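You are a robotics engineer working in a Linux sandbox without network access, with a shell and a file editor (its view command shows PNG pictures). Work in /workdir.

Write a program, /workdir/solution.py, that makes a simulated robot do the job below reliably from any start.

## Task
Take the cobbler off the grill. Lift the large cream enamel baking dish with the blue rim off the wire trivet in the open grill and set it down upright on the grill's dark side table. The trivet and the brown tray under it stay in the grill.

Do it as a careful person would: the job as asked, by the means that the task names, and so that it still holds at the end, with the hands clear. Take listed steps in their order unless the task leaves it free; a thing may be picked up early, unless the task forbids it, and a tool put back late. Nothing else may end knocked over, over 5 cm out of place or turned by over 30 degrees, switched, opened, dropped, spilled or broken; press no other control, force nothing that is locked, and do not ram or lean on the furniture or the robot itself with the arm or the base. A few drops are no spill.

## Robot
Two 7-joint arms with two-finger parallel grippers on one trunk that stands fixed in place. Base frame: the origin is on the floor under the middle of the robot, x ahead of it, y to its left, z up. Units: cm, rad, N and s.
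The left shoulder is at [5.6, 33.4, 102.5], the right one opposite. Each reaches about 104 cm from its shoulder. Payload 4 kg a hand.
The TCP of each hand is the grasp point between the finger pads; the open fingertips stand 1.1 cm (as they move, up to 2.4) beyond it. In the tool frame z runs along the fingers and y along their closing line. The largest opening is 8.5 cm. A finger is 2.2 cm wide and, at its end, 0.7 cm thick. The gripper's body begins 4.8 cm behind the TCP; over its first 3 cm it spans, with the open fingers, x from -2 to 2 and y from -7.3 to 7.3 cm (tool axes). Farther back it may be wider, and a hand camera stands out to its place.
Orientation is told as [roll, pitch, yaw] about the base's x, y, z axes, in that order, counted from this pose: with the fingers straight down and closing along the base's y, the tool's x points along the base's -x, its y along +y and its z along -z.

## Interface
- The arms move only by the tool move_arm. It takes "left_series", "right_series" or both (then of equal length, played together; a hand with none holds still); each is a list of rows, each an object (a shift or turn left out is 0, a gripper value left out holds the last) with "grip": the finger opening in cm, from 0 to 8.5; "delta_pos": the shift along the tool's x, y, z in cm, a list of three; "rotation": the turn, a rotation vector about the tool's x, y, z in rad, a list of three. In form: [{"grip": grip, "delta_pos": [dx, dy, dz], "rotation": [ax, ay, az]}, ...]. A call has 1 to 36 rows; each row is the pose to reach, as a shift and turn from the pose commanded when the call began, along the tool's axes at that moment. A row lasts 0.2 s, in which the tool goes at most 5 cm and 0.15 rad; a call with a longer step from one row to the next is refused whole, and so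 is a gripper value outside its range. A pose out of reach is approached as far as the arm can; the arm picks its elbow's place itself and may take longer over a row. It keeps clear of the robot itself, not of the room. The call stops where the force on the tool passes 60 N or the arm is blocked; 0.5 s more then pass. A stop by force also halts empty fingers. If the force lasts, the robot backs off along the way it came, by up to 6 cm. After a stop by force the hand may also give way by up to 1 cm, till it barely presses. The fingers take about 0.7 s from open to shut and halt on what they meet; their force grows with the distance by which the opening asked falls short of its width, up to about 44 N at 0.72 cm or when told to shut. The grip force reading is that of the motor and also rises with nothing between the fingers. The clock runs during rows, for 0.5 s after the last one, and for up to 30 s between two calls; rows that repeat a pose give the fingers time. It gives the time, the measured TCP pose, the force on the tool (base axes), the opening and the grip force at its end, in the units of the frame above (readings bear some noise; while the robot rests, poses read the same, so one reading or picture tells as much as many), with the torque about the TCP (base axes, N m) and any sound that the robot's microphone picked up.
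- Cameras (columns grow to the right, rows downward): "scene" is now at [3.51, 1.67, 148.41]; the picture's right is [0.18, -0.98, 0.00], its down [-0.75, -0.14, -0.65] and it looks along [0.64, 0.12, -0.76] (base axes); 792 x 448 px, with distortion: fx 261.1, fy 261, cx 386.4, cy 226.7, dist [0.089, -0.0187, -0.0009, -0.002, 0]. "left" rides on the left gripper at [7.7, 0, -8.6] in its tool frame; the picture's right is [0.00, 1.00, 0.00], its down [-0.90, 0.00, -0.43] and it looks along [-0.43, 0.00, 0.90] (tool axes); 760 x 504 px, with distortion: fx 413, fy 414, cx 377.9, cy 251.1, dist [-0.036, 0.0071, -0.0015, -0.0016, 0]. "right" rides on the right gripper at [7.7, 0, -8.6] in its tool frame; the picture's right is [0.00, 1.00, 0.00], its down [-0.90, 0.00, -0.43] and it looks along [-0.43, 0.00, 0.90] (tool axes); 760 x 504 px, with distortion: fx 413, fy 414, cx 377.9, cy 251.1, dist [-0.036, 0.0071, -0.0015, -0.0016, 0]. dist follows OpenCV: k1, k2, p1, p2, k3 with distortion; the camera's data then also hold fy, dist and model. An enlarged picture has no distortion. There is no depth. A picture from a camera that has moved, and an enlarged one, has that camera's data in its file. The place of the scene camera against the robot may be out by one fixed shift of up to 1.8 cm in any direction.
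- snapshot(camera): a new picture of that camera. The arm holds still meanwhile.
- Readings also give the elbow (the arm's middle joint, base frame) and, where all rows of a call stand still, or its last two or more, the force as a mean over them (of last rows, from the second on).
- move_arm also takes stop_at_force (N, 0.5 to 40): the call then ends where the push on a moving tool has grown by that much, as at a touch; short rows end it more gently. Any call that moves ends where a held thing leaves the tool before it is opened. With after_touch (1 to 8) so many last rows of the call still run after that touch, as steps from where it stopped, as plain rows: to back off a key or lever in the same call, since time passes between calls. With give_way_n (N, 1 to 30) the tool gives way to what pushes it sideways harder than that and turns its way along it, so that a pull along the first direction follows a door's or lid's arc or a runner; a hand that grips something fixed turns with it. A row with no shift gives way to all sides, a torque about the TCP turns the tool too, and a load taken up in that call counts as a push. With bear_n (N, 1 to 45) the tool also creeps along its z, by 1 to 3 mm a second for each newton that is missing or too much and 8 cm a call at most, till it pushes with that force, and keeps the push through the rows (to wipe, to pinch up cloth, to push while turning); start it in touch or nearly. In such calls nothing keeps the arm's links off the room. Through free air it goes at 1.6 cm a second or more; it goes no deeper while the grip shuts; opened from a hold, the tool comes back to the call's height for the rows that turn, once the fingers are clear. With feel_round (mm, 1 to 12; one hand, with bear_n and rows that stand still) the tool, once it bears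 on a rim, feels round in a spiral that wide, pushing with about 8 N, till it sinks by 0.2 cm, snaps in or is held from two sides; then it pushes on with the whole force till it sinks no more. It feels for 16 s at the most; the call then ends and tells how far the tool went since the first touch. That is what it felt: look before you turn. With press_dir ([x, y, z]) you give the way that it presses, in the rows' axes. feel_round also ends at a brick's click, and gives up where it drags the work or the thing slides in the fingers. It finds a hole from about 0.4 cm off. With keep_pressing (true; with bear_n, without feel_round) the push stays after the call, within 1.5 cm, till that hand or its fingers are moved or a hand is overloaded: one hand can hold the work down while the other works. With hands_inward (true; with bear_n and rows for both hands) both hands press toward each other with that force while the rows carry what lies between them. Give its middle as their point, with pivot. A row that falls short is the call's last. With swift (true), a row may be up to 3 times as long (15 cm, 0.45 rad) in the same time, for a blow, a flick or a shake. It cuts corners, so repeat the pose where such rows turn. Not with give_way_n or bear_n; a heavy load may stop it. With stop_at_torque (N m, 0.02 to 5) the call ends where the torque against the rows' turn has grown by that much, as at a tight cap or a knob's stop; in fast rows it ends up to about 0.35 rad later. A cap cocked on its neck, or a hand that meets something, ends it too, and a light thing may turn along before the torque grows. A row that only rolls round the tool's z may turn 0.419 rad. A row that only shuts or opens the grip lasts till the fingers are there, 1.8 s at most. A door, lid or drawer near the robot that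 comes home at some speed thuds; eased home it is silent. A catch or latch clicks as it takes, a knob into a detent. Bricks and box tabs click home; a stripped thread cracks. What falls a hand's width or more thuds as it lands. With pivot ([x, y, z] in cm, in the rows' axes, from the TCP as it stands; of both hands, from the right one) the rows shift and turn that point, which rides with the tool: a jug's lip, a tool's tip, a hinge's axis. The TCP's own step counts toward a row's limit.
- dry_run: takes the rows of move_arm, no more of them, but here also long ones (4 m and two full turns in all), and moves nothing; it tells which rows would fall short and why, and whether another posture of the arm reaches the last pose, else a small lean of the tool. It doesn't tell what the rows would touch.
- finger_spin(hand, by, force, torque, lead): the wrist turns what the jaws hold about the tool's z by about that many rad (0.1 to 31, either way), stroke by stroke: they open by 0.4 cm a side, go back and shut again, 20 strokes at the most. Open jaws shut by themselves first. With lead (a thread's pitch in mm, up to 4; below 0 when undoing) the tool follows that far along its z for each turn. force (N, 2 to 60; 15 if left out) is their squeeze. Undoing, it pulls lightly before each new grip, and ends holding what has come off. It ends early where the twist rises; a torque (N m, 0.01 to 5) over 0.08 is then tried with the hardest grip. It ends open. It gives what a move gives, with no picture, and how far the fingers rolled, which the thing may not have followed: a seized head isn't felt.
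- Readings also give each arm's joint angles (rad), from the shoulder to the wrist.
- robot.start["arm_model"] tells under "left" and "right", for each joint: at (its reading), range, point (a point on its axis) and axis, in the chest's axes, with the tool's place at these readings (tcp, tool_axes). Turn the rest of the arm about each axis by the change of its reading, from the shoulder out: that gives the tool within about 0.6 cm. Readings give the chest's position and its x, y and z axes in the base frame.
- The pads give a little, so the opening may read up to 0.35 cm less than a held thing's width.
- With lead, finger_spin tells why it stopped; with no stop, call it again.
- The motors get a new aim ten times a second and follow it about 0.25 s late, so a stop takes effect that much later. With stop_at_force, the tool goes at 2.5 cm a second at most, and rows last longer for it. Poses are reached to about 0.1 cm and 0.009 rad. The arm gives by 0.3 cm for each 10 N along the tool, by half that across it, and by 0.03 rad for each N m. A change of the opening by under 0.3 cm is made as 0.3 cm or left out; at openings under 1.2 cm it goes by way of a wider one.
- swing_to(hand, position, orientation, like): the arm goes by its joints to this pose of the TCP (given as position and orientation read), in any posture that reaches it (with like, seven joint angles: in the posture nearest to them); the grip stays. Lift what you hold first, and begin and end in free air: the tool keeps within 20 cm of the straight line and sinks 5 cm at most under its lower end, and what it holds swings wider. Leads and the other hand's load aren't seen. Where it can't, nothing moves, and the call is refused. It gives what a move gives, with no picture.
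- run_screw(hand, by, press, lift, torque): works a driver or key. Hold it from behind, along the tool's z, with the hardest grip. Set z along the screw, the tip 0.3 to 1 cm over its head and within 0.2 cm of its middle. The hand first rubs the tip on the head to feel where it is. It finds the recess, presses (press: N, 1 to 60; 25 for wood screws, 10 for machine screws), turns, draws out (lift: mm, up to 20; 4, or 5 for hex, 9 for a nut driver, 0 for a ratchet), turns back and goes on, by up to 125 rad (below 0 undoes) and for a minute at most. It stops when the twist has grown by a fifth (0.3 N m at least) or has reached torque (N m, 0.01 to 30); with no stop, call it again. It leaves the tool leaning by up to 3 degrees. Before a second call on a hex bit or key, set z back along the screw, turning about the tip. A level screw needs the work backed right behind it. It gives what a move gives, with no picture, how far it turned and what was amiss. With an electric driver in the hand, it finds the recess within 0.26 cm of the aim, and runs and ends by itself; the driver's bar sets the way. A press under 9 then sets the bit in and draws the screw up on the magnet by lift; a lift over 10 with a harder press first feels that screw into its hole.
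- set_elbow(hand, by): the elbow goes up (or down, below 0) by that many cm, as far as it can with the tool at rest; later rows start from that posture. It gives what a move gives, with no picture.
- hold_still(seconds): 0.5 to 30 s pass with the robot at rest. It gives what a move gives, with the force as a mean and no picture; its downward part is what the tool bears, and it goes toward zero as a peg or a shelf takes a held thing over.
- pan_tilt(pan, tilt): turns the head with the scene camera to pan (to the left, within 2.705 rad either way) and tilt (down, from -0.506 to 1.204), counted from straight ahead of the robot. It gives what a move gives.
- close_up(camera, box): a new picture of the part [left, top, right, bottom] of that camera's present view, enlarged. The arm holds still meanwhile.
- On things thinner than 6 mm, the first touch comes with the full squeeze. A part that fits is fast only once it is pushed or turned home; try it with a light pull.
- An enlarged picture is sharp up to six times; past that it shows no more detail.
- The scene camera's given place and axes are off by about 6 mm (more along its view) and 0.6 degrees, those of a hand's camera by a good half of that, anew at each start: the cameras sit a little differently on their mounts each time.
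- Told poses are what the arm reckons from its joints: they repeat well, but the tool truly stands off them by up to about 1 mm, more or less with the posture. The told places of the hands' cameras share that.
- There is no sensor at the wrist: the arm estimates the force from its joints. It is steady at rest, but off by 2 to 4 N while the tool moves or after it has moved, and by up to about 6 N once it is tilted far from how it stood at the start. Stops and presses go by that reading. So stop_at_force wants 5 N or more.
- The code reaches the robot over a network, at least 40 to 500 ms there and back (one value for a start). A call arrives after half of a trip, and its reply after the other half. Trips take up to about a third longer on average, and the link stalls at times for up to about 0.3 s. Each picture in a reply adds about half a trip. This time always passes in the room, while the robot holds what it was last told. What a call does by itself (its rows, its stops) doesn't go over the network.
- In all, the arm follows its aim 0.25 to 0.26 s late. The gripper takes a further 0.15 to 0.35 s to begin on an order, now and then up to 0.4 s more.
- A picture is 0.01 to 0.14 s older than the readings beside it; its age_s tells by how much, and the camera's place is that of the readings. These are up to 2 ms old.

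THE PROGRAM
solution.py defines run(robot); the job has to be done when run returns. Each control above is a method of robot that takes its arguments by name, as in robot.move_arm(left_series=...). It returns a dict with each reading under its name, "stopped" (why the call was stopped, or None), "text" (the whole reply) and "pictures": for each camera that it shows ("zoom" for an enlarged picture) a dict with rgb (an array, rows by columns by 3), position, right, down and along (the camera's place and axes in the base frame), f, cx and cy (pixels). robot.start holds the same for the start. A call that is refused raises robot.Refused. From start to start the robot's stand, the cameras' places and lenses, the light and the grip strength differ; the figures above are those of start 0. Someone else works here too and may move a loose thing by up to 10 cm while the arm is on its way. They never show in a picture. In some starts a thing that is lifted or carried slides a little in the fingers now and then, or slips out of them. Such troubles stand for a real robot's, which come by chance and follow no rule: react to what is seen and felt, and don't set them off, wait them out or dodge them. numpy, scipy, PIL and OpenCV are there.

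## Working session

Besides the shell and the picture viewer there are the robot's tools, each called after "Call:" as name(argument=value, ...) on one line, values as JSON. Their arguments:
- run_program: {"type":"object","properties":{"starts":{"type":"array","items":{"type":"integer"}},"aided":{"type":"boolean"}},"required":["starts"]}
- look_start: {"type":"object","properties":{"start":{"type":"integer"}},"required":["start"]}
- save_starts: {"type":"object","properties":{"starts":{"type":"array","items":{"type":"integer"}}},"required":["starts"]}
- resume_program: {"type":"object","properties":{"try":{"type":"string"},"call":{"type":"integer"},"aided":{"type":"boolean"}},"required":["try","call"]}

Start 0 reads:
time: 0.0
left_position: [30.14, 58.13, 110.65]
left_orientation: [0.0, 0.0, 0.0]
left_ft_force: [0.0, 0.0, 0.0]
left_ft_torque: [0.0, 0.0, 0.0]
left_gripper_width: 8.51
left_grasp_force: 0.0
left_joint angles: [-0.848, 0.086, -0.042, 1.574, 0.003, 1.482, -2.335]
left_elbow: [8.0, 35.99, 144.39]
right_position: [42.93, -16.75, 113.19]
right_orientation: [0.002, 0.0, -0.002]
right_ft_force: [0.0, 0.0, 0.0]
right_ft_torque: [0.0, 0.0, 0.0]
right_gripper_width: 8.51
right_grasp_force: 0.0
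right_joint angles: [-0.021, 0.262, -0.593, 1.325, 0.145, 1.597, 2.587]
right_elbow: [16.5, -33.92, 143.21]
chest position: [0.01, 0.01, 102.47]
chest axes: [[1.0, -0.0002, 0.0], [0.0002, 1.0, 0.0], [0.0, 0.0, 1.0]]
head pan, tilt: [0.182, 0.867]
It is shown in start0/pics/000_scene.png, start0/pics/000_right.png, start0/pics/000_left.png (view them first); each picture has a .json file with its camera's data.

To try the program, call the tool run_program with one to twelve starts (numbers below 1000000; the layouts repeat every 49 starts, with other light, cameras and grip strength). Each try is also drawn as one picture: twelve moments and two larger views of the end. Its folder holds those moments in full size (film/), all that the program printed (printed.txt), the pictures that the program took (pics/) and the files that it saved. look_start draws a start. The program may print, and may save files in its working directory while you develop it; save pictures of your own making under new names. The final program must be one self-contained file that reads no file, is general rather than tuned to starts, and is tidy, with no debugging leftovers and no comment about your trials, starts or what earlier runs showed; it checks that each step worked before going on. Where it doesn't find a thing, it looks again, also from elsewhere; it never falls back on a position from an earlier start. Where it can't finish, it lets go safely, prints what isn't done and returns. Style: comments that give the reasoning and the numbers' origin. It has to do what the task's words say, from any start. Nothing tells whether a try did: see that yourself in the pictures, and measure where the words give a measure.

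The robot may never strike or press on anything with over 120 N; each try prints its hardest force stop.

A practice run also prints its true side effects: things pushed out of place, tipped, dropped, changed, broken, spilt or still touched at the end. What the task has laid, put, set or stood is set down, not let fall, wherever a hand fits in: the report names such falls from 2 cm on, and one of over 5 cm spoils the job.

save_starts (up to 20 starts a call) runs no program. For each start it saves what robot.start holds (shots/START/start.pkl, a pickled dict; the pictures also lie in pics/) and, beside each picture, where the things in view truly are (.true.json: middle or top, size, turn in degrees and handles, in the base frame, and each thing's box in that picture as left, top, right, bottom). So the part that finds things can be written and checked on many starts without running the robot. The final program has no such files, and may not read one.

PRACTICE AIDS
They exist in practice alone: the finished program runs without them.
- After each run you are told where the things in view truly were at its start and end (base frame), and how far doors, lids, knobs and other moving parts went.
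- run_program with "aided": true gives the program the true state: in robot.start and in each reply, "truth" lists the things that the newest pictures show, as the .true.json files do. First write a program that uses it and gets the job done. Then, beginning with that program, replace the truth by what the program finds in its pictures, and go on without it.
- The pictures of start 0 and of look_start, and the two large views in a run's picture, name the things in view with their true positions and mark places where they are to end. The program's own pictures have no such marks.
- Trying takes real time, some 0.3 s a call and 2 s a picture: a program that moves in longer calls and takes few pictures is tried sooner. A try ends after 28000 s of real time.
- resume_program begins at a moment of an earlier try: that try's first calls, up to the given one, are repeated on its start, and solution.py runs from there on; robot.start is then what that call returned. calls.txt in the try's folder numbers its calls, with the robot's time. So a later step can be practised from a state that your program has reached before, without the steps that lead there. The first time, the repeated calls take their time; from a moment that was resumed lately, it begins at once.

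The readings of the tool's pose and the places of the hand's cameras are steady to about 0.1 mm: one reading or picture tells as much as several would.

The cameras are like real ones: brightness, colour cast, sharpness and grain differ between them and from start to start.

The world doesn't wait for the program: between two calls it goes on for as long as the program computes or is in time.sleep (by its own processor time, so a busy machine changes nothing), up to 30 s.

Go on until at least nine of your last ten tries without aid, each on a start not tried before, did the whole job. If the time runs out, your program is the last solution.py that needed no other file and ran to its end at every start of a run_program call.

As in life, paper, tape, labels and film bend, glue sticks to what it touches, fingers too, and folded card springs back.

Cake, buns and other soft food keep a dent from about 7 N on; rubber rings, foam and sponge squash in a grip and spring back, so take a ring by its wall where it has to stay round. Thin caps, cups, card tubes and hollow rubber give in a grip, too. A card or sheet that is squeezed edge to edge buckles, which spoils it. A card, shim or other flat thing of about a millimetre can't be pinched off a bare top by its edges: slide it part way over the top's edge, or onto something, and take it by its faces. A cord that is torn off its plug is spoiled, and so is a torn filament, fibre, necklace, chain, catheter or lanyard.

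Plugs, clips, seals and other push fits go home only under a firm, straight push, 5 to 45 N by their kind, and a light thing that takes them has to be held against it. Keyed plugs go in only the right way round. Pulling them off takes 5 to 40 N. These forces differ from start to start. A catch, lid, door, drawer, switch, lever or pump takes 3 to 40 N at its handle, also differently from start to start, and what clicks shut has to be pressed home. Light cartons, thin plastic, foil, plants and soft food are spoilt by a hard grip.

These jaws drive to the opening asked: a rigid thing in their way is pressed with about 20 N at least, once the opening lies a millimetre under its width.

```bash
cd /workdir; ls -laR . | head -50; cat start0/pics/*.json
```

```text
.:
total 16
drwxr-xr-x  4 agent agent 4096 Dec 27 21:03 .
drwxr-xr-x 22 root  root  4096 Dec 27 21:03 ..
drwxr-xr-x  2 agent agent 4096 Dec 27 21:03 pics
drwxr-xr-x  3 agent agent 4096 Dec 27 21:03 start0

./pics:
total 8
drwxr-xr-x 2 agent agent 4096 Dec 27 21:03 .
drwxr-xr-x 4 agent agent 4096 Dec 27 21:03 ..

./start0:
total 12
drwxr-xr-x 3 agent agent 4096 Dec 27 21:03 .
drwxr-xr-x 4 agent agent 4096 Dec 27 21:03 ..
drwxr-xr-x 2 agent agent 4096 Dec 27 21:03 pics

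./start0/pics:
total 1468
drwxr-xr-x 2 agent agent   4096 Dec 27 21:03 .
drwxr-xr-x 3 agent agent   4096 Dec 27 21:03 ..
-rw-r--r-- 1 agent agent    273 Jan  1  1970 000_left.json
-rw-r--r-- 1 agent agent 470057 Jan  1  1970 000_left.png
-rw-r--r-- 1 agent agent    271 Jan  1  1970 000_right.json
-rw-r--r-- 1 agent agent 436180 Jan  1  1970 000_right.png
-rw-r--r-- 1 agent agent    271 Jan  1  1970 000_scene.json
-rw-r--r-- 1 agent agent 573440 Jan  1  1970 000_scene.png
{"position": [22.4, 58.29, 119.24], "right": [-0.0005, 1.0, -0.0003], "down": [0.9024, 0.0006, 0.4309], "along": [0.4309, -0.0001, -0.9024], "f": 413.0, "cx": 377.9, "cy": 251.1, "fy": 414.0, "dist": [-0.036, 0.0071, -0.0015, -0.0016, 0], "model": "radial", "age_s": 0.081}{"position": [35.1, -16.75, 121.86], "right": [0.0006, 1.0, 0.0011], "down": [0.9023, -0.001, 0.4312], "along": [0.4312, 0.0007, -0.9023], "f": 413.0, "cx": 377.9, "cy": 251.1, "fy": 414.0, "dist": [-0.036, 0.0071, -0.0015, -0.0016, 0], "model": "radial", "age_s": 0.082}{"position": [3.51, 1.67, 148.41], "right": [0.1801, -0.9836, 0.0], "down": [-0.7505, -0.1374, -0.6464], "along": [0.6358, 0.1164, -0.763], "f": 261.1, "cx": 386.4, "cy": 226.7, "fy": 261.0, "dist": [0.089, -0.0187, -0.0009, -0.002, 0], "model": "radial", "age_s": 0.082}
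```

View /workdir/start0/pics/000_scene.png

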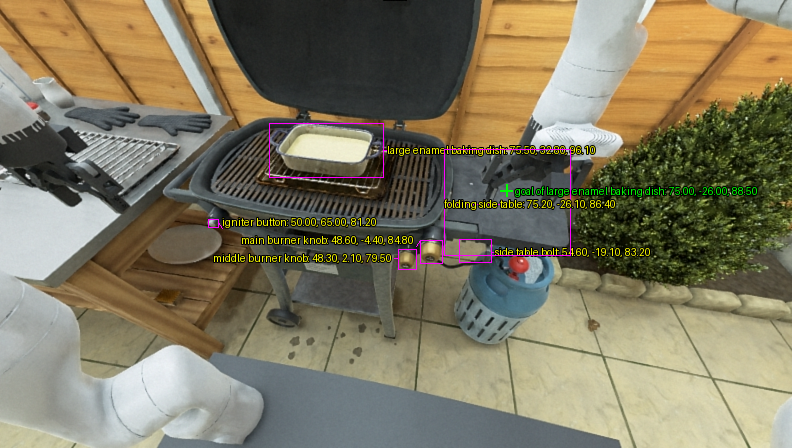

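View /workdir/start0/pics/000_right.png

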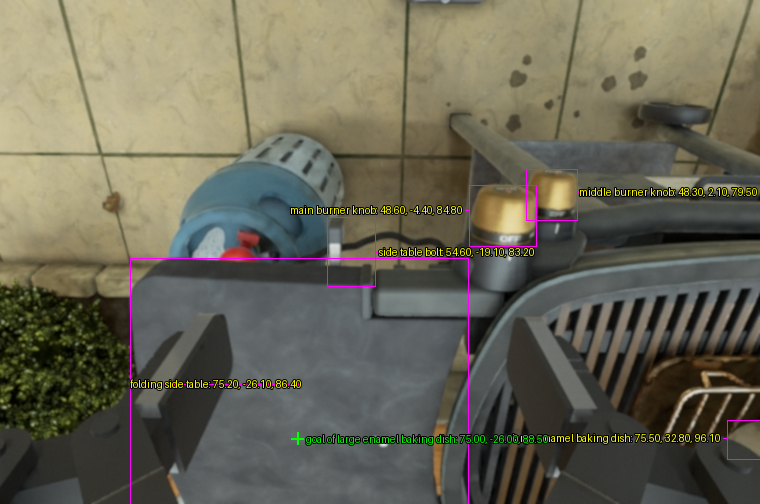

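View /workdir/start0/pics/000_left.png

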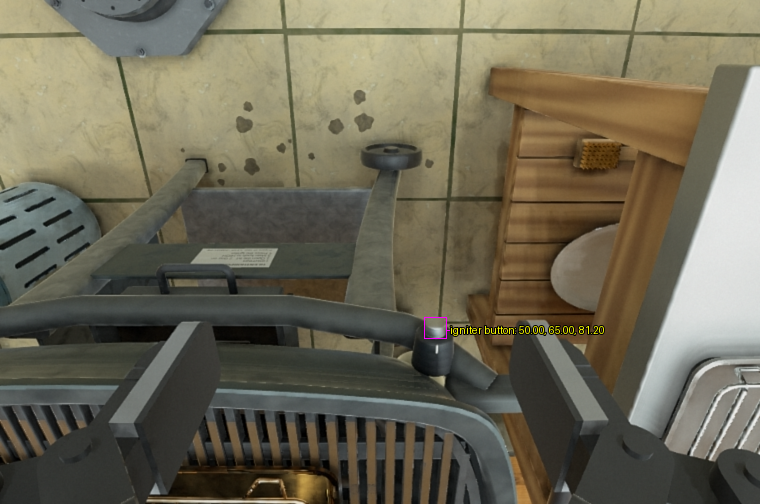

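Call:
save_starts(starts=[0,1,2,3,4,5,6,7,8,9,10,11,12,13,14,15,16,17,18,19])

```text
shots/0: start.pkl, pics/000_scene.true.json, pics/000_right.true.json, pics/000_left.true.json
shots/1: start.pkl, pics/000_scene.true.json, pics/000_right.true.json, pics/000_left.true.json
shots/2: start.pkl, pics/000_scene.true.json, pics/000_right.true.json, pics/000_left.true.json
shots/3: start.pkl, pics/000_scene.true.json, pics/000_right.true.json, pics/000_left.true.json
shots/4: start.pkl, pics/000_scene.true.json, pics/000_right.true.json, pics/000_left.true.json
shots/5: start.pkl, pics/000_scene.true.json, pics/000_right.true.json, pics/000_left.true.json
shots/6: start.pkl, pics/000_scene.true.json, pics/000_right.true.json, pics/000_left.true.json
shots/7: start.pkl, pics/000_scene.true.json, pics/000_right.true.json, pics/000_left.true.json
shots/8: start.pkl, pics/000_scene.true.json, pics/000_right.true.json, pics/000_left.true.json
shots/9: start.pkl, pics/000_scene.true.json, pics/000_right.true.json, pics/000_left.true.json
shots/10: start.pkl, pics/000_scene.true.json, pics/000_right.true.json, pics/000_left.true.json
shots/11: start.pkl, pics/000_scene.true.json, pics/000_right.true.json, pics/000_left.true.json
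shots/12: start.pkl, pics/000_scene.true.json, pics/000_right.true.json, pics/000_left.true.json
shots/13: start.pkl, pics/000_scene.true.json, pics/000_right.true.json, pics/000_left.true.json
shots/14: start.pkl, pics/000_scene.true.json, pics/000_right.true.json, pics/000_left.true.json
shots/15: start.pkl, pics/000_scene.true.json, pics/000_right.true.json, pics/000_left.true.json
shots/16: start.pkl, pics/000_scene.true.json, pics/000_right.true.json, pics/000_left.true.json
shots/17: start.pkl, pics/000_scene.true.json, pics/000_right.true.json, pics/000_left.true.json
shots/18: start.pkl, pics/000_scene.true.json, pics/000_right.true.json, pics/000_left.true.json
shots/19: start.pkl, pics/000_scene.true.json, pics/000_right.true.json, pics/000_left.true.json
```

```bash
cd /workdir; nproc; free -g; python3 -c "import numpy,scipy,cv2,PIL,sys;print(sys.version,numpy.__version__,scipy.__version__,cv2.__version__,PIL.__version__)"; pip list 2>/dev/null
```

```text
2
               total        used        free      shared  buff/cache   available
Mem:               3           0           3           0           0           3
Swap:              0           0           0
3.13.15 (main, Aug  5 2026, 12:25:43) [GCC 15.3.0] 2.3.5 1.16.1 4.12.0 12.3.0
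```

```bash
cd /workdir; ls shots/0 shots/0/pics; cat shots/0/pics/*.true.json; echo; python3 -c "
import pickle
s=pickle.load(open('shots/0/start.pkl','rb'))
for k,v in s.items():
    if k=='pictures':
        for c,p in v.items():
            print(c,{a:(b if a!='rgb' else b.shape) for a,b in p.items()})
    else: print(k,':',v)
"
```

```text
shots/0:
pics
start.pkl

shots/0/pics:
000_left.json
000_left.png
000_left.true.json
000_right.json
000_right.png
000_right.true.json
000_scene.json
000_scene.png
000_scene.true.json
{"time_s": 0.0, "things": [{"name": "large enamel baking dish", "centre": [75.5, 32.8, 96.1], "size": [36.5, 18.4, 7.0], "yaw": -90.0, "tilt": 0, "foot_top_z": [92.5, 99.6], "handles": [[75.5, 50.4, 98.9], [75.5, 15.2, 98.9]]}, {"name": "grill side table", "top": [75.0, -26.0, 88.5], "size": [28.0, 34.0], "yaw": -90.0}, {"name": "main burner knob", "centre": [48.6, -4.4, 84.8], "handles": [[47.9, -4.4, 84.8]], "moves": "turns", "axis": [-1.0, 0.0, 0.0], "pivot": [50.7, -4.4, 84.8], "now": 0.0, "shut_open": [0.0, 160.0]}, {"name": "side table bolt", "centre": [54.6, -19.1, 83.2], "handles": [[51.4, -20.9, 82.2]], "moves": "slides", "axis": [0.0, 1.0, 0.0], "now": -0.0, "shut_open": [0.0, 8.6]}, {"name": "igniter button", "centre": [50.0, 65.0, 81.2], "handles": [[49.2, 65.0, 81.2]], "moves": "slides", "axis": [1.0, 0.0, 0.0], "now": -0.0, "shut_open": [0.0, 0.6], "box": [424, 317, 446, 338]}, {"name": "middle burner knob", "centre": [48.3, 2.1, 79.5], "handles": [[47.5, 2.1, 79.5]], "moves": "turns", "axis": [-1.0, 0.0, 0.0], "pivot": [50.3, 2.1, 79.5], "now": 0.0, "shut_open": [0.0, 160.0]}, {"name": "folding side table", "centre": [75.2, -26.1, 86.4], "handles": [[75.0, -42.0, 86.3]], "moves": "turns", "axis": [1.0, 0.0, 0.0], "pivot": [75.0, -17.1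, 86.2], "now": 0.2, "shut_open": [88.0, 0.0]}]}{"time_s": 0.0, "things": [{"name": "large enamel baking dish", "centre": [75.5, 32.8, 96.1], "size": [36.5, 18.4, 7.0], "yaw": -90.0, "tilt": 0, "foot_top_z": [92.5, 99.6], "handles": [[75.5, 50.4, 98.9], [75.5, 15.2, 98.9]], "box": [727, 420, 763, 459]}, {"name": "grill side table", "top": [75.0, -26.0, 88.5], "size": [28.0, 34.0], "yaw": -90.0}, {"name": "main burner knob", "centre": [48.6, -4.4, 84.8], "handles": [[47.9, -4.4, 84.8]], "moves": "turns", "axis": [-1.0, 0.0, 0.0], "pivot": [50.7, -4.4, 84.8], "now": 0.0, "shut_open": [0.0, 160.0], "box": [469, 185, 536, 246]}, {"name": "side table bolt", "centre": [54.6, -19.1, 83.2], "handles": [[51.4, -20.9, 82.2]], "moves": "slides", "axis": [0.0, 1.0, 0.0], "now": -0.0, "shut_open": [0.0, 8.6], "box": [327, 217, 375, 286]}, {"name": "igniter button", "centre": [50.0, 65.0, 81.2], "handles": [[49.2, 65.0, 81.2]], "moves": "slides", "axis": [1.0, 0.0, 0.0], "now": -0.0, "shut_open": [0.0, 0.6]}, {"name": "middle burner knob", "centre": [48.3, 2.1, 79.5], "handles": [[47.5, 2.1, 79.5]], "moves": "turns", "axis": [-1.0, 0.0, 0.0], "pivot": [50.3, 2.1, 79.5], "now": 0.0, "shut_open": [0.0, 160.0], "box": [526, 169, 577, 220]}, {"name": "folding side table", "centre": [75.2, -26.1, 86.4], "handles": [[75.0, -42.0, 86.3]], "moves": "turns", "axis": [1.0, 0.0, 0.0], "pivot": [75.0, -17.1, 86.2], "now": 0.2, "shut_open": [88.0, 0.0], "box": [130, 258, 468, 512]}]}{"time_s": 0.0, "things": [{"name": "large enamel baking dish", "centre": [75.5, 32.8, 96.1], "size": [36.5, 18.4, 7.0], "yaw": -90.0, "tilt": 0, "foot_top_z": [92.5, 99.6], "handles": [[75.5, 50.4, 98.9], [75.5, 15.2, 98.9]], "box": [269, 123, 383, 177]}, {"name": "grill side table", "top": [75.0, -26.0, 88.5], "size":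 [28.0, 34.0], "yaw": -90.0}, {"name": "main burner knob", "centre": [48.6, -4.4, 84.8], "handles": [[47.9, -4.4, 84.8]], "moves": "turns", "axis": [-1.0, 0.0, 0.0], "pivot": [50.7, -4.4, 84.8], "now": 0.0, "shut_open": [0.0, 160.0], "box": [420, 240, 442, 263]}, {"name": "side table bolt", "centre": [54.6, -19.1, 83.2], "handles": [[51.4, -20.9, 82.2]], "moves": "slides", "axis": [0.0, 1.0, 0.0], "now": -0.0, "shut_open": [0.0, 8.6], "box": [459, 239, 491, 262]}, {"name": "igniter button", "centre": [50.0, 65.0, 81.2], "handles": [[49.2, 65.0, 81.2]], "moves": "slides", "axis": [1.0, 0.0, 0.0], "now": -0.0, "shut_open": [0.0, 0.6], "box": [208, 219, 218, 227]}, {"name": "middle burner knob", "centre": [48.3, 2.1, 79.5], "handles": [[47.5, 2.1, 79.5]], "moves": "turns", "axis": [-1.0, 0.0, 0.0], "pivot": [50.3, 2.1, 79.5], "now": 0.0, "shut_open": [0.0, 160.0], "box": [398, 249, 416, 269]}, {"name": "folding side table", "centre": [75.2, -26.1, 86.4], "handles": [[75.0, -42.0, 86.3]], "moves": "turns", "axis": [1.0, 0.0, 0.0], "pivot": [75.0, -17.1, 86.2], "now": 0.2, "shut_open": [88.0, 0.0], "box": [444, 149, 570, 255]}]}
stopped : None
text : time: 0.0
left_position: [30.14, 58.13, 110.65]
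left_orientation: [0.0, 0.0, 0.0]
left_ft_force: [0.0, 0.0, 0.0]
left_ft_torque: [0.0, 0.0, 0.0]
left_gripper_width: 8.51
left_grasp_force: 0.0
left_joint angles: [-0.848, 0.086, -0.042, 1.574, 0.003, 1.482, -2.335]
left_elbow: [8.0, 35.99, 144.39]
right_position: [42.93, -16.75, 113.19]
right_orientation: [0.002, 0.0, -0.002]
right_ft_force: [0.0, 0.0, 0.0]
right_ft_torque: [0.0, 0.0, 0.0]
right_gripper_width: 8.51
right_grasp_force: 0.0
right_joint angles: [-0.021, 0.262, -0.593, 1.325, 0.145, 1.597, 2.587]
right_elbow: [16.5, -33.92, 143.21]
chest position: [0.01, 0.01, 102.47]
chest axes: [[1.0, -0.0002, 0.0], [0.0002, 1.0, 0.0], [0.0, 0.0, 1.0]]
head pan, tilt: [0.182, 0.867]
time : 0.0
left_position : [30.14, 58.13, 110.65]
left_orientation : [0.0, 0.0, 0.0]
left_ft_force : [0.0, 0.0, 0.0]
left_ft_torque : [0.0, 0.0, 0.0]
left_gripper_width : 8.51
left_grasp_force : 0.0
left_joint angles : [-0.848, 0.086, -0.042, 1.574, 0.003, 1.482, -2.335]
left_elbow : [8.0, 35.99, 144.39]
right_position : [42.93, -16.75, 113.19]
right_orientation : [0.002, 0.0, -0.002]
right_ft_force : [0.0, 0.0, 0.0]
right_ft_torque : [0.0, 0.0, 0.0]
right_gripper_width : 8.51
right_grasp_force : 0.0
right_joint angles : [-0.021, 0.262, -0.593, 1.325, 0.145, 1.597, 2.587]
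right_elbow : [16.5, -33.92, 143.21]
chest position : [0.01, 0.01, 102.47]
chest axes : [[1.0, -0.0002, 0.0], [0.0002, 1.0, 0.0], [0.0, 0.0, 1.0]]
head pan, tilt : [0.182, 0.867]
scene {'position': array([  3.51,   1.67, 148.41]), 'right': array([ 0.1801, -0.9836,  0.    ]), 'down': array([-0.7505, -0.1374, -0.6464]), 'along': array([ 0.6358,  0.1164, -0.763 ]), 'f': 261.1, 'cx': 386.4, 'cy': 226.7, 'fy': 261.0, 'dist': array([ 0.089 , -0.0187, -0.0009, -0.002 ,  0.    ]), 'model': 'radial', 'age_s': 0.082, 'rgb': (448, 792, 3)}
right {'position': array([ 35.1 , -16.75, 121.86]), 'right': array([6.0e-04, 1.0e+00, 1.1e-03]), 'down': array([ 0.9023, -0.001 ,  0.4312]), 'along': array([ 4.312e-01,  7.000e-04, -9.023e-01]), 'f': 413.0, 'cx': 377.9, 'cy': 251.1, 'fy': 414.0, 'dist': array([-0.036 ,  0.0071, -0.0015, -0.0016,  0.    ]), 'model': 'radial', 'age_s': 0.082, 'rgb': (504, 760, 3)}
left {'position': array([ 22.4 ,  58.29, 119.24]), 'right': array([-5.e-04,  1.e+00, -3.e-04]), 'down': array([9.024e-01, 6.000e-04, 4.309e-01]), 'along': array([ 4.309e-01, -1.000e-04, -9.024e-01]), 'f': 413.0, 'cx': 377.9, 'cy': 251.1, 'fy': 414.0, 'dist': array([-0.036 ,  0.0071, -0.0015, -0.0016,  0.    ]), 'model': 'radial', 'age_s': 0.081, 'rgb': (504, 760, 3)}
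arm_model : {'left': {'at': [-0.84771, 0.08517, -0.04171, 1.57499, 0.00314, 1.48144, -2.33525], 'range': [[-3.05433, 3.05433], [-2.19911, 2.19911], [-3.05433, 3.05433], [0.03491, 2.53073], [-3.05433, 3.05433], [-2.04204, 2.04204], [-3.05433, 3.05433]], 'point': [[6.0, 33.0, -12.84], [5.6, 33.36, 0.0], [6.3, 35.12, 20.96], [7.95, 36.02, 41.93], [22.78, 50.55, 40.07], [30.1, 58.15, 39.13], [30.12, 58.14, 22.38]], 'axis': [[0.0, 0.0, -1.0], [-0.7498, 0.6617, 0.0], [0.0563, 0.0638, 0.9964], [-0.7216, 0.6923, -0.0035], [0.6898, 0.7185, -0.0892], [-0.7214, 0.6925, -0.0005], [0.0004, -0.0002, -1.0]], 'slides': [False, False, False, False, False, False, False], 'tcp': [30.13, 58.13, 8.17], 'tool_axes': [[-1.0, 0.0005, -0.0004], [0.0005, 1.0, -0.0002], [0.0004, -0.0002, -1.0]]}, 'right': {'at': [-0.02059, 0.26162, -0.59394, 1.3254, 0.14469, 1.59645, 2.5864], 'range': [[-3.05433, 3.05433], [-2.19911, 2.19911], [-3.05433, 3.05433], [0.03491, 2.53073], [-3.05433, 3.05433], [-2.04204, 2.04204], [-3.05433, 3.05433]], 'point': [[6.0, -33.0, -12.84], [5.99, -33.54, 0.0], [11.42, -34.29, 20.32], [16.53, -33.86, 40.74], [33.92, -22.38, 41.38], [42.92, -16.8, 41.66], [42.92, -16.76, 24.92]], 'axis': [[0.0, 0.0, 1.0], [0.0206, 0.9998, 0.0], [-0.2587, 0.0053, -0.966], [-0.5234, 0.8397, 0.1448], [-0.8504, -0.5255, -0.0266], [-0.5257, 0.8507, 0.0006], [-0.0005, -0.0011, 1.0]], 'slides': [False, False, False, False, False, False, False], 'tcp': [42.92, -16.75, 10.71], 'tool_axes': [[-1.0, 0.0016, -0.0005], [0.0016, 1.0, 0.0011], [0.0005, 0.0011, -1.0]]}}
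```

```bash
cd /workdir; mkdir -p dev; python3 -c "
import cv2,numpy as np
for g in range(2):
    ims=[cv2.imread(f'shots/{i}/pics/000_scene.png') for i in range(g*10,g*10+10)]
    print([i.shape for i in ims])
    ims=[cv2.resize(i,(660,373)) for i in ims]
    ims+= [ims[0]*0]*2
    cv2.imwrite(f'dev/m{g}.png',np.vstack([np.hstack(ims[r*3:r*3+3]) for r in range(4)]))
"
```

```text
[(448, 792, 3), (448, 792, 3), (448, 792, 3), (448, 792, 3), (448, 792, 3), (448, 792, 3), (448, 792, 3), (448, 792, 3), (448, 792, 3), (448, 792, 3)]
[(448, 792, 3), (448, 792, 3), (448, 792, 3), (448, 792, 3), (448, 792, 3), (448, 792, 3), (448, 792, 3), (448, 792, 3), (448, 792, 3), (448, 792, 3)]
```

View /workdir/dev/m0.png

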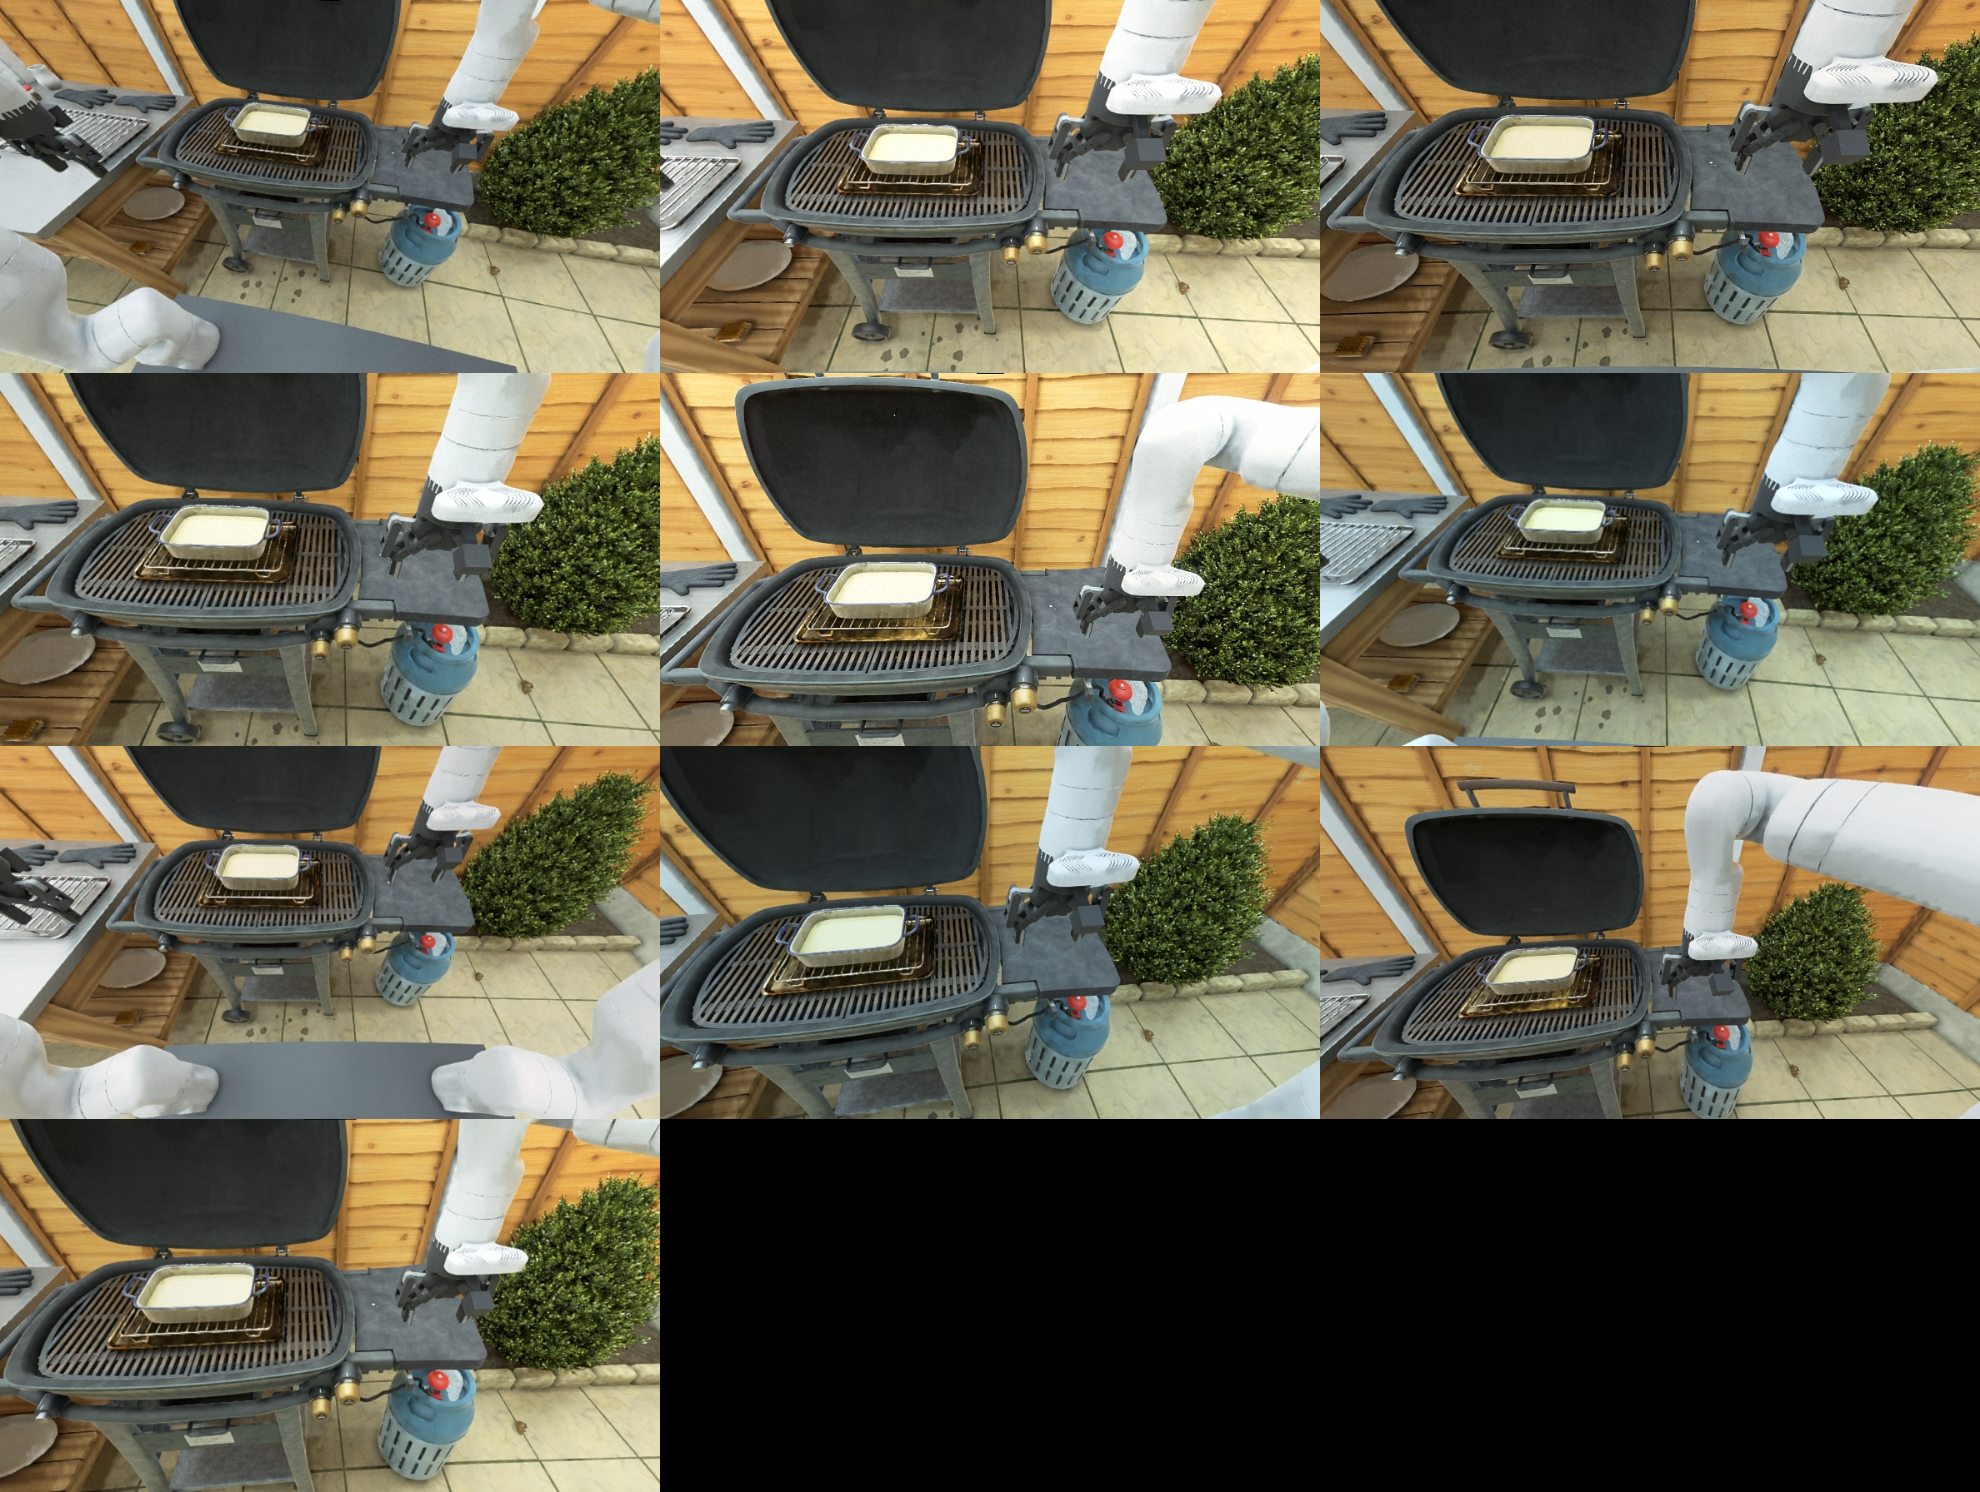

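View /workdir/dev/m1.png

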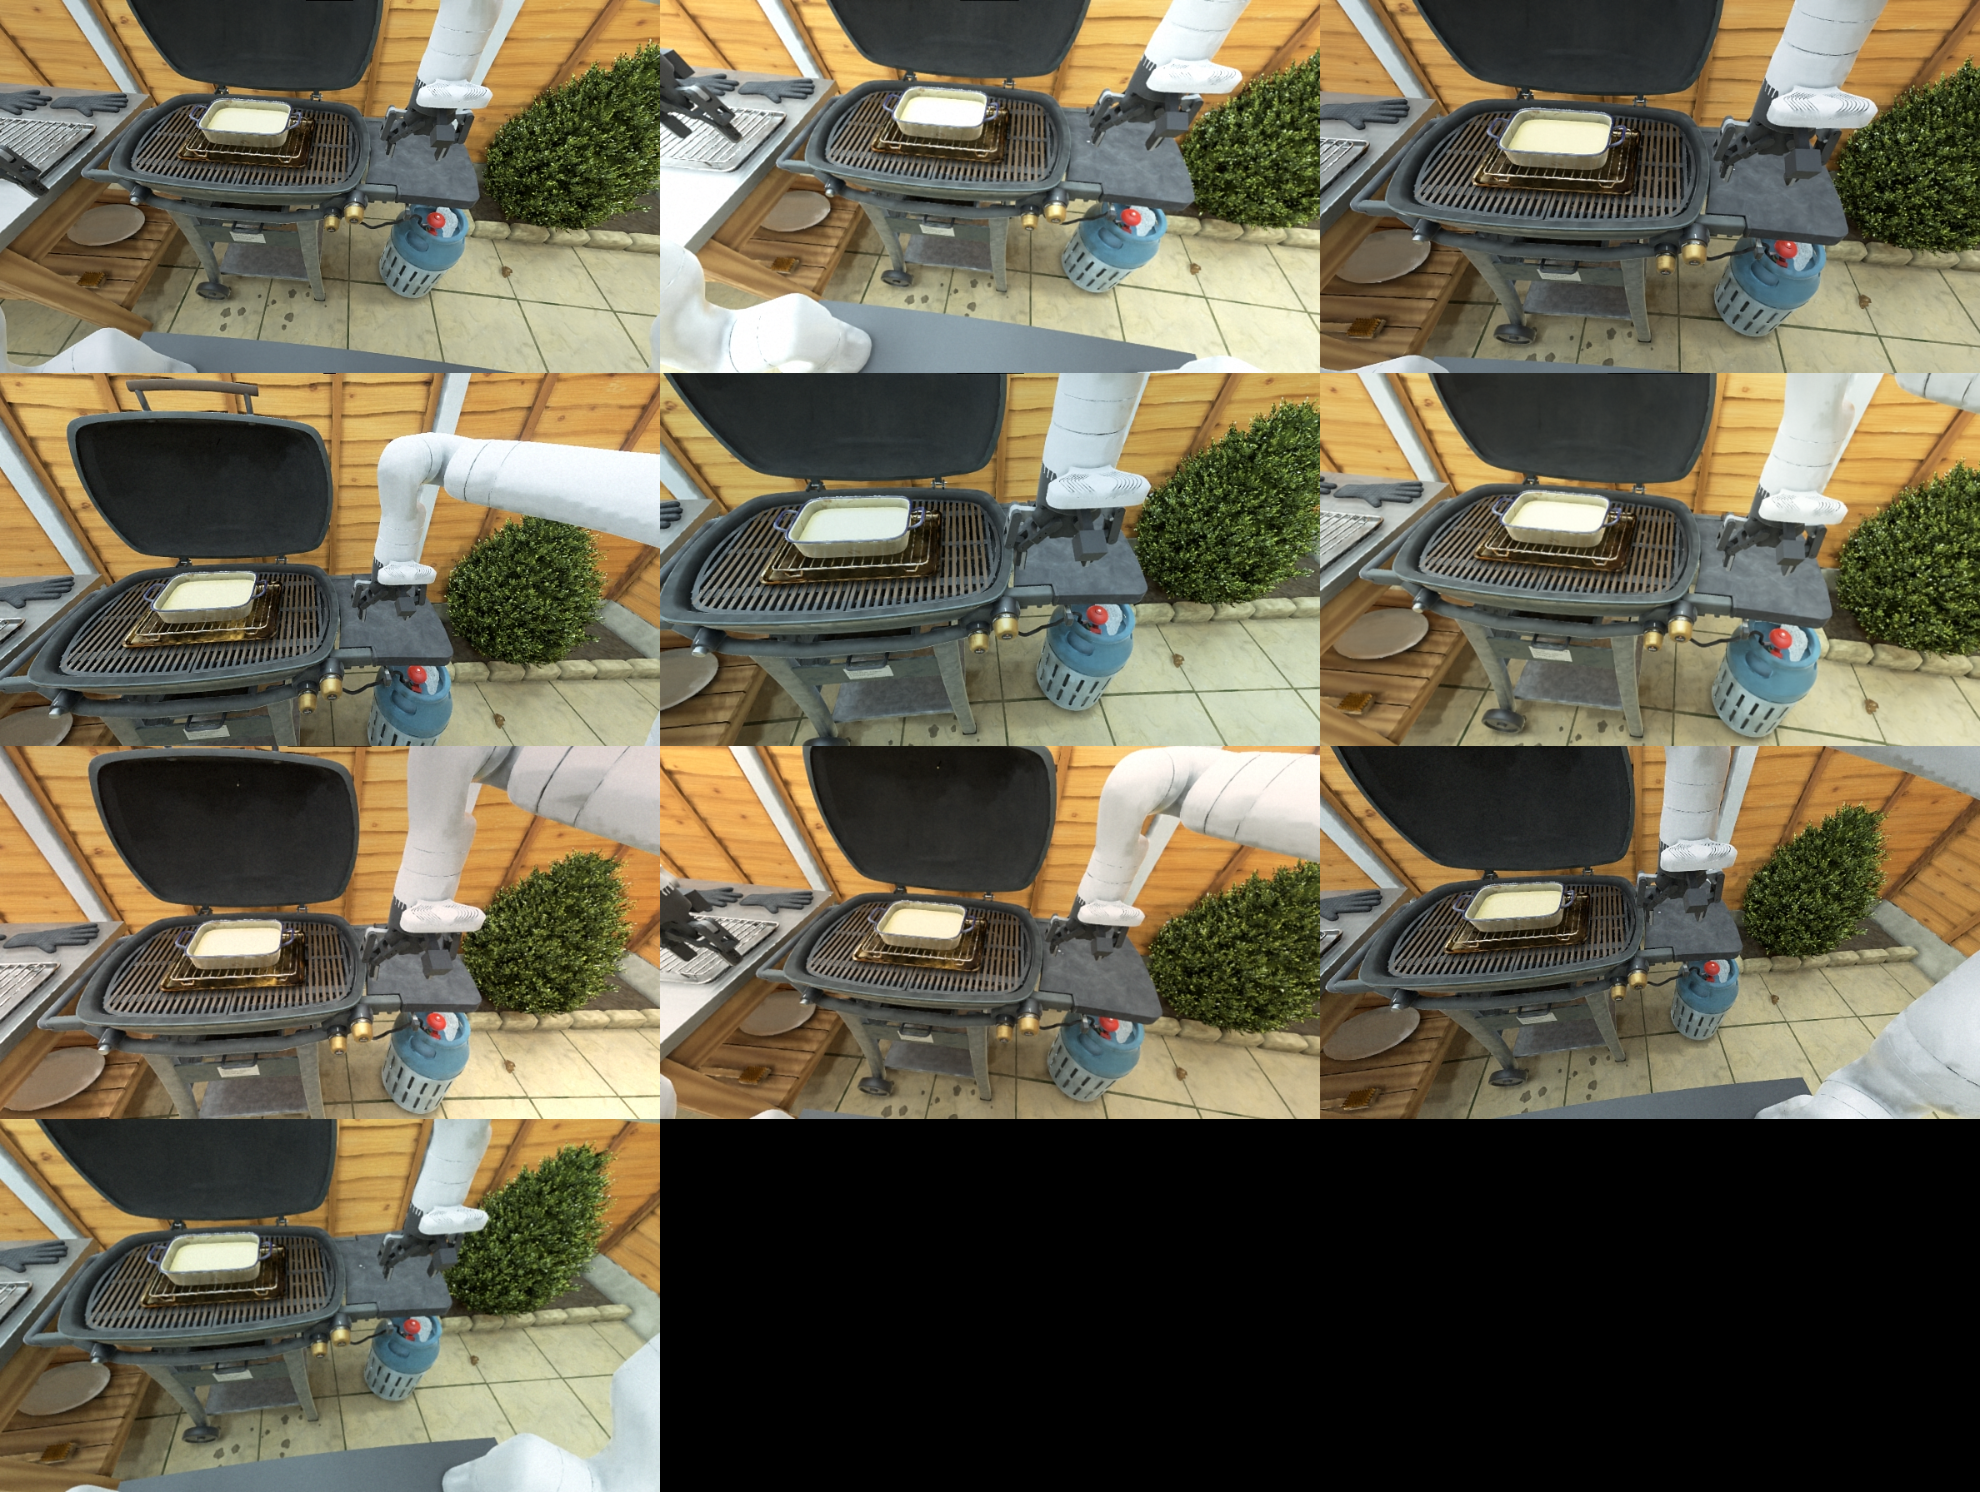

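```bash
cd /workdir; cat > dev/tab.py <<'E'
import json,pickle,sys,glob,os
for i in sorted(int(os.path.basename(d)) for d in glob.glob('shots/*')):
    s=pickle.load(open(f'shots/{i}/start.pkl','rb'))
    t={}
    for c in('left','right','scene'):
        for x in json.load(open(f'shots/{i}/pics/000_{c}.true.json'))['things']: t[x['name']]=x
    d=t['large enamel baking dish'];g=t['grill side table']
    print(i,d['centre'],d['size'],d['yaw'],'| T',g['top'],g['size'],g['yaw'],'| b',t.get('side table bolt',{}).get('now'),t.get('folding side table',{}).get('now'),'|',s['left_position'],s['right_position'],s['chest position'][2],s['head pan, tilt'], len(t))
E
python3 dev/tab.py
```

```text
0 [75.5, 32.8, 96.1] [36.5, 18.4, 7.0] -90.0 | T [75.0, -26.0, 88.5] [28.0, 34.0] -90.0 | b -0.0 0.2 | [30.14, 58.13, 110.65] [42.93, -16.75, 113.19] 102.47 [0.182, 0.867] 7
1 [70.5, 22.8, 96.1] [36.5, 18.4, 7.0] -90.0 | T [70.0, -36.0, 88.5] [28.0, 34.0] -90.0 | b -0.0 None | [33.59, 54.51, 116.89] [33.81, -16.52, 121.1] 102.47 [0.023, 0.806] 6
2 [65.5, 27.8, 96.1] [36.5, 18.4, 7.0] -90.0 | T [65.0, -31.0, 88.5] [28.0, 34.0] -90.0 | b -0.0 None | [32.06, 56.35, 116.11] [32.76, -18.45, 119.64] 102.47 [0.002, 0.86] 7
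3 [70.5, 32.8, 96.1] [36.5, 18.4, 7.0] -90.0 | T [70.0, -26.0, 88.5] [28.0, 34.0] -90.0 | b -0.0 None | [29.98, 58.24, 111.62] [34.92, -14.03, 118.69] 102.48 [0.052, 0.759] 6
4 [70.5, 27.8, 96.1] [36.5, 18.4, 7.0] -90.0 | T [70.0, -31.0, 88.5] [28.0, 34.0] -90.0 | b -0.0 0.2 | [31.81, 56.42, 108.08] [40.17, -22.44, 112.15] 102.49 [-0.007, 0.602] 8
5 [75.5, 32.8, 96.1] [36.5, 18.4, 7.0] -90.0 | T [75.0, -26.0, 88.5] [28.0, 34.0] -90.0 | b -0.0 None | [30.48, 58.08, 118.75] [34.03, -15.99, 119.37] 102.47 [0.065, 0.778] 5
6 [70.5, 22.8, 96.1] [36.5, 18.4, 7.0] -90.0 | T [70.0, -36.0, 88.5] [28.0, 34.0] -90.0 | b -0.0 0.2 | [33.35, 54.57, 111.19] [41.77, -19.18, 115.32] 102.47 [-0.01, 0.942] 7
7 [65.5, 27.8, 96.1] [36.5, 18.4, 7.0] -90.0 | T [65.0, -31.0, 88.5] [28.0, 34.0] -90.0 | b -0.0 None | [32.04, 56.33, 115.1] [34.18, -15.76, 119.6] 102.49 [-0.126, 0.74] 7
8 [70.5, 32.8, 96.1] [36.5, 18.4, 7.0] -90.0 | T [70.0, -26.0, 88.5] [28.0, 34.0] -90.0 | b -0.0 None | [29.86, 58.18, 111.07] [34.98, -13.9, 117.63] 102.49 [-0.082, 0.564] 6
9 [70.5, 27.8, 96.1] [36.5, 18.4, 7.0] -90.0 | T [70.0, -31.0, 88.5] [28.0, 34.0] -90.0 | b -0.0 0.2 | [31.91, 56.45, 116.7] [40.29, -22.2, 112.95] 102.49 [-0.054, 0.74] 7
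10 [75.5, 32.8, 96.1] [36.5, 18.4, 7.0] -90.0 | T [75.0, -26.0, 88.5] [28.0, 34.0] -90.0 | b -0.0 0.2 | [30.2, 58.13, 110.64] [44.02, -13.49, 113.79] 102.5 [0.096, 0.85] 7
11 [70.5, 22.8, 96.1] [36.5, 18.4, 7.0] -90.0 | T [70.0, -36.0, 88.5] [28.0, 34.0] -90.0 | b -0.0 0.2 | [33.59, 54.49, 114.7] [41.44, -19.92, 114.4] 102.49 [0.127, 0.922] 7
12 [65.5, 27.8, 96.1] [36.5, 18.4, 7.0] -90.0 | T [65.0, -31.0, 88.5] [28.0, 34.0] -90.0 | b -0.0 None | [32.07, 56.37, 116.83] [34.83, -14.17, 116.71] 102.47 [0.066, 0.85] 6
13 [70.5, 32.8, 96.1] [36.5, 18.4, 7.0] -90.0 | T [70.0, -26.0, 88.5] [28.0, 34.0] -90.0 | b -0.0 0.2 | [29.89, 58.18, 111.54] [43.34, -15.22, 111.55] 102.48 [-0.047, 0.576] 7
14 [70.5, 27.8, 96.1] [36.5, 18.4, 7.0] -90.0 | T [70.0, -31.0, 88.5] [28.0, 34.0] -90.0 | b -0.0 None | [31.87, 56.45, 113.18] [35.16, -13.42, 116.49] 102.49 [-0.065, 0.798] 6
15 [75.5, 32.8, 96.1] [36.5, 18.4, 7.0] -90.0 | T [75.0, -26.0, 88.5] [28.0, 34.0] -90.0 | b -0.0 0.2 | [29.85, 58.05, 112.23] [43.68, -14.44, 113.38] 102.48 [0.101, 0.756] 7
16 [70.5, 22.8, 96.1] [36.5, 18.4, 7.0] -90.0 | T [70.0, -36.0, 88.5] [28.0, 34.0] -90.0 | b -0.0 None | [33.63, 54.46, 115.15] [33.94, -16.23, 118.37] 102.47 [-0.049, 0.641] 6
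17 [65.5, 27.8, 96.1] [36.5, 18.4, 7.0] -90.0 | T [65.0, -31.0, 88.5] [28.0, 34.0] -90.0 | b -0.0 0.2 | [31.68, 56.41, 112.63] [43.0, -16.09, 111.44] 102.5 [0.119, 0.733] 8
18 [70.5, 32.8, 96.1] [36.5, 18.4, 7.0] -90.0 | T [70.0, -26.0, 88.5] [28.0, 34.0] -90.0 | b -0.0 None | [30.29, 58.15, 118.41] [36.0, -11.12, 118.56] 102.47 [-0.112, 0.82] 6
19 [70.5, 27.8, 96.1] [36.5, 18.4, 7.0] -90.0 | T [70.0, -31.0, 88.5] [28.0, 34.0] -90.0 | b -0.0 0.2 | [31.78, 56.46, 111.13] [40.41, -21.91, 112.44] 102.48 [-0.101, 0.864] 7
```

Call:
save_starts(starts=[20,21,22,23,24,25,26,27,28,29,30,31,32,33,34,35,36,37,38,39])

```text
shots/20: start.pkl, pics/000_scene.true.json, pics/000_right.true.json, pics/000_left.true.json
shots/21: start.pkl, pics/000_scene.true.json, pics/000_right.true.json, pics/000_left.true.json
shots/22: start.pkl, pics/000_scene.true.json, pics/000_right.true.json, pics/000_left.true.json
shots/23: start.pkl, pics/000_scene.true.json, pics/000_right.true.json, pics/000_left.true.json
shots/24: start.pkl, pics/000_scene.true.json, pics/000_right.true.json, pics/000_left.true.json
shots/25: start.pkl, pics/000_scene.true.json, pics/000_right.true.json, pics/000_left.true.json
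shots/26: start.pkl, pics/000_scene.true.json, pics/000_right.true.json, pics/000_left.true.json
shots/27: start.pkl, pics/000_scene.true.json, pics/000_right.true.json, pics/000_left.true.json
shots/28: start.pkl, pics/000_scene.true.json, pics/000_right.true.json, pics/000_left.true.json
shots/29: start.pkl, pics/000_scene.true.json, pics/000_right.true.json, pics/000_left.true.json
shots/30: start.pkl, pics/000_scene.true.json, pics/000_right.true.json, pics/000_left.true.json
shots/31: start.pkl, pics/000_scene.true.json, pics/000_right.true.json, pics/000_left.true.json
shots/32: start.pkl, pics/000_scene.true.json, pics/000_right.true.json, pics/000_left.true.json
shots/33: start.pkl, pics/000_scene.true.json, pics/000_right.true.json, pics/000_left.true.json
shots/34: start.pkl, pics/000_scene.true.json, pics/000_right.true.json, pics/000_left.true.json
shots/35: start.pkl, pics/000_scene.true.json, pics/000_right.true.json, pics/000_left.true.json
shots/36: start.pkl, pics/000_scene.true.json, pics/000_right.true.json, pics/000_left.true.json
shots/37: start.pkl, pics/000_scene.true.json, pics/000_right.true.json, pics/000_left.true.json
shots/38: start.pkl, pics/000_scene.true.json, pics/000_right.true.json, pics/000_left.true.json
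shots/39: start.pkl, pics/000_scene.true.json, pics/000_right.true.json, pics/000_left.true.json
```

Call:
save_starts(starts=[40,41,42,43,44,45,46,47,48])

```text
shots/40: start.pkl, pics/000_scene.true.json, pics/000_right.true.json, pics/000_left.true.json
shots/41: start.pkl, pics/000_scene.true.json, pics/000_right.true.json, pics/000_left.true.json
shots/42: start.pkl, pics/000_scene.true.json, pics/000_right.true.json, pics/000_left.true.json
shots/43: start.pkl, pics/000_scene.true.json, pics/000_right.true.json, pics/000_left.true.json
shots/44: start.pkl, pics/000_scene.true.json, pics/000_right.true.json, pics/000_left.true.json
shots/45: start.pkl, pics/000_scene.true.json, pics/000_right.true.json, pics/000_left.true.json
shots/46: start.pkl, pics/000_scene.true.json, pics/000_right.true.json, pics/000_left.true.json
shots/47: start.pkl, pics/000_scene.true.json, pics/000_right.true.json, pics/000_left.true.json
shots/48: start.pkl, pics/000_scene.true.json, pics/000_right.true.json, pics/000_left.true.json
```

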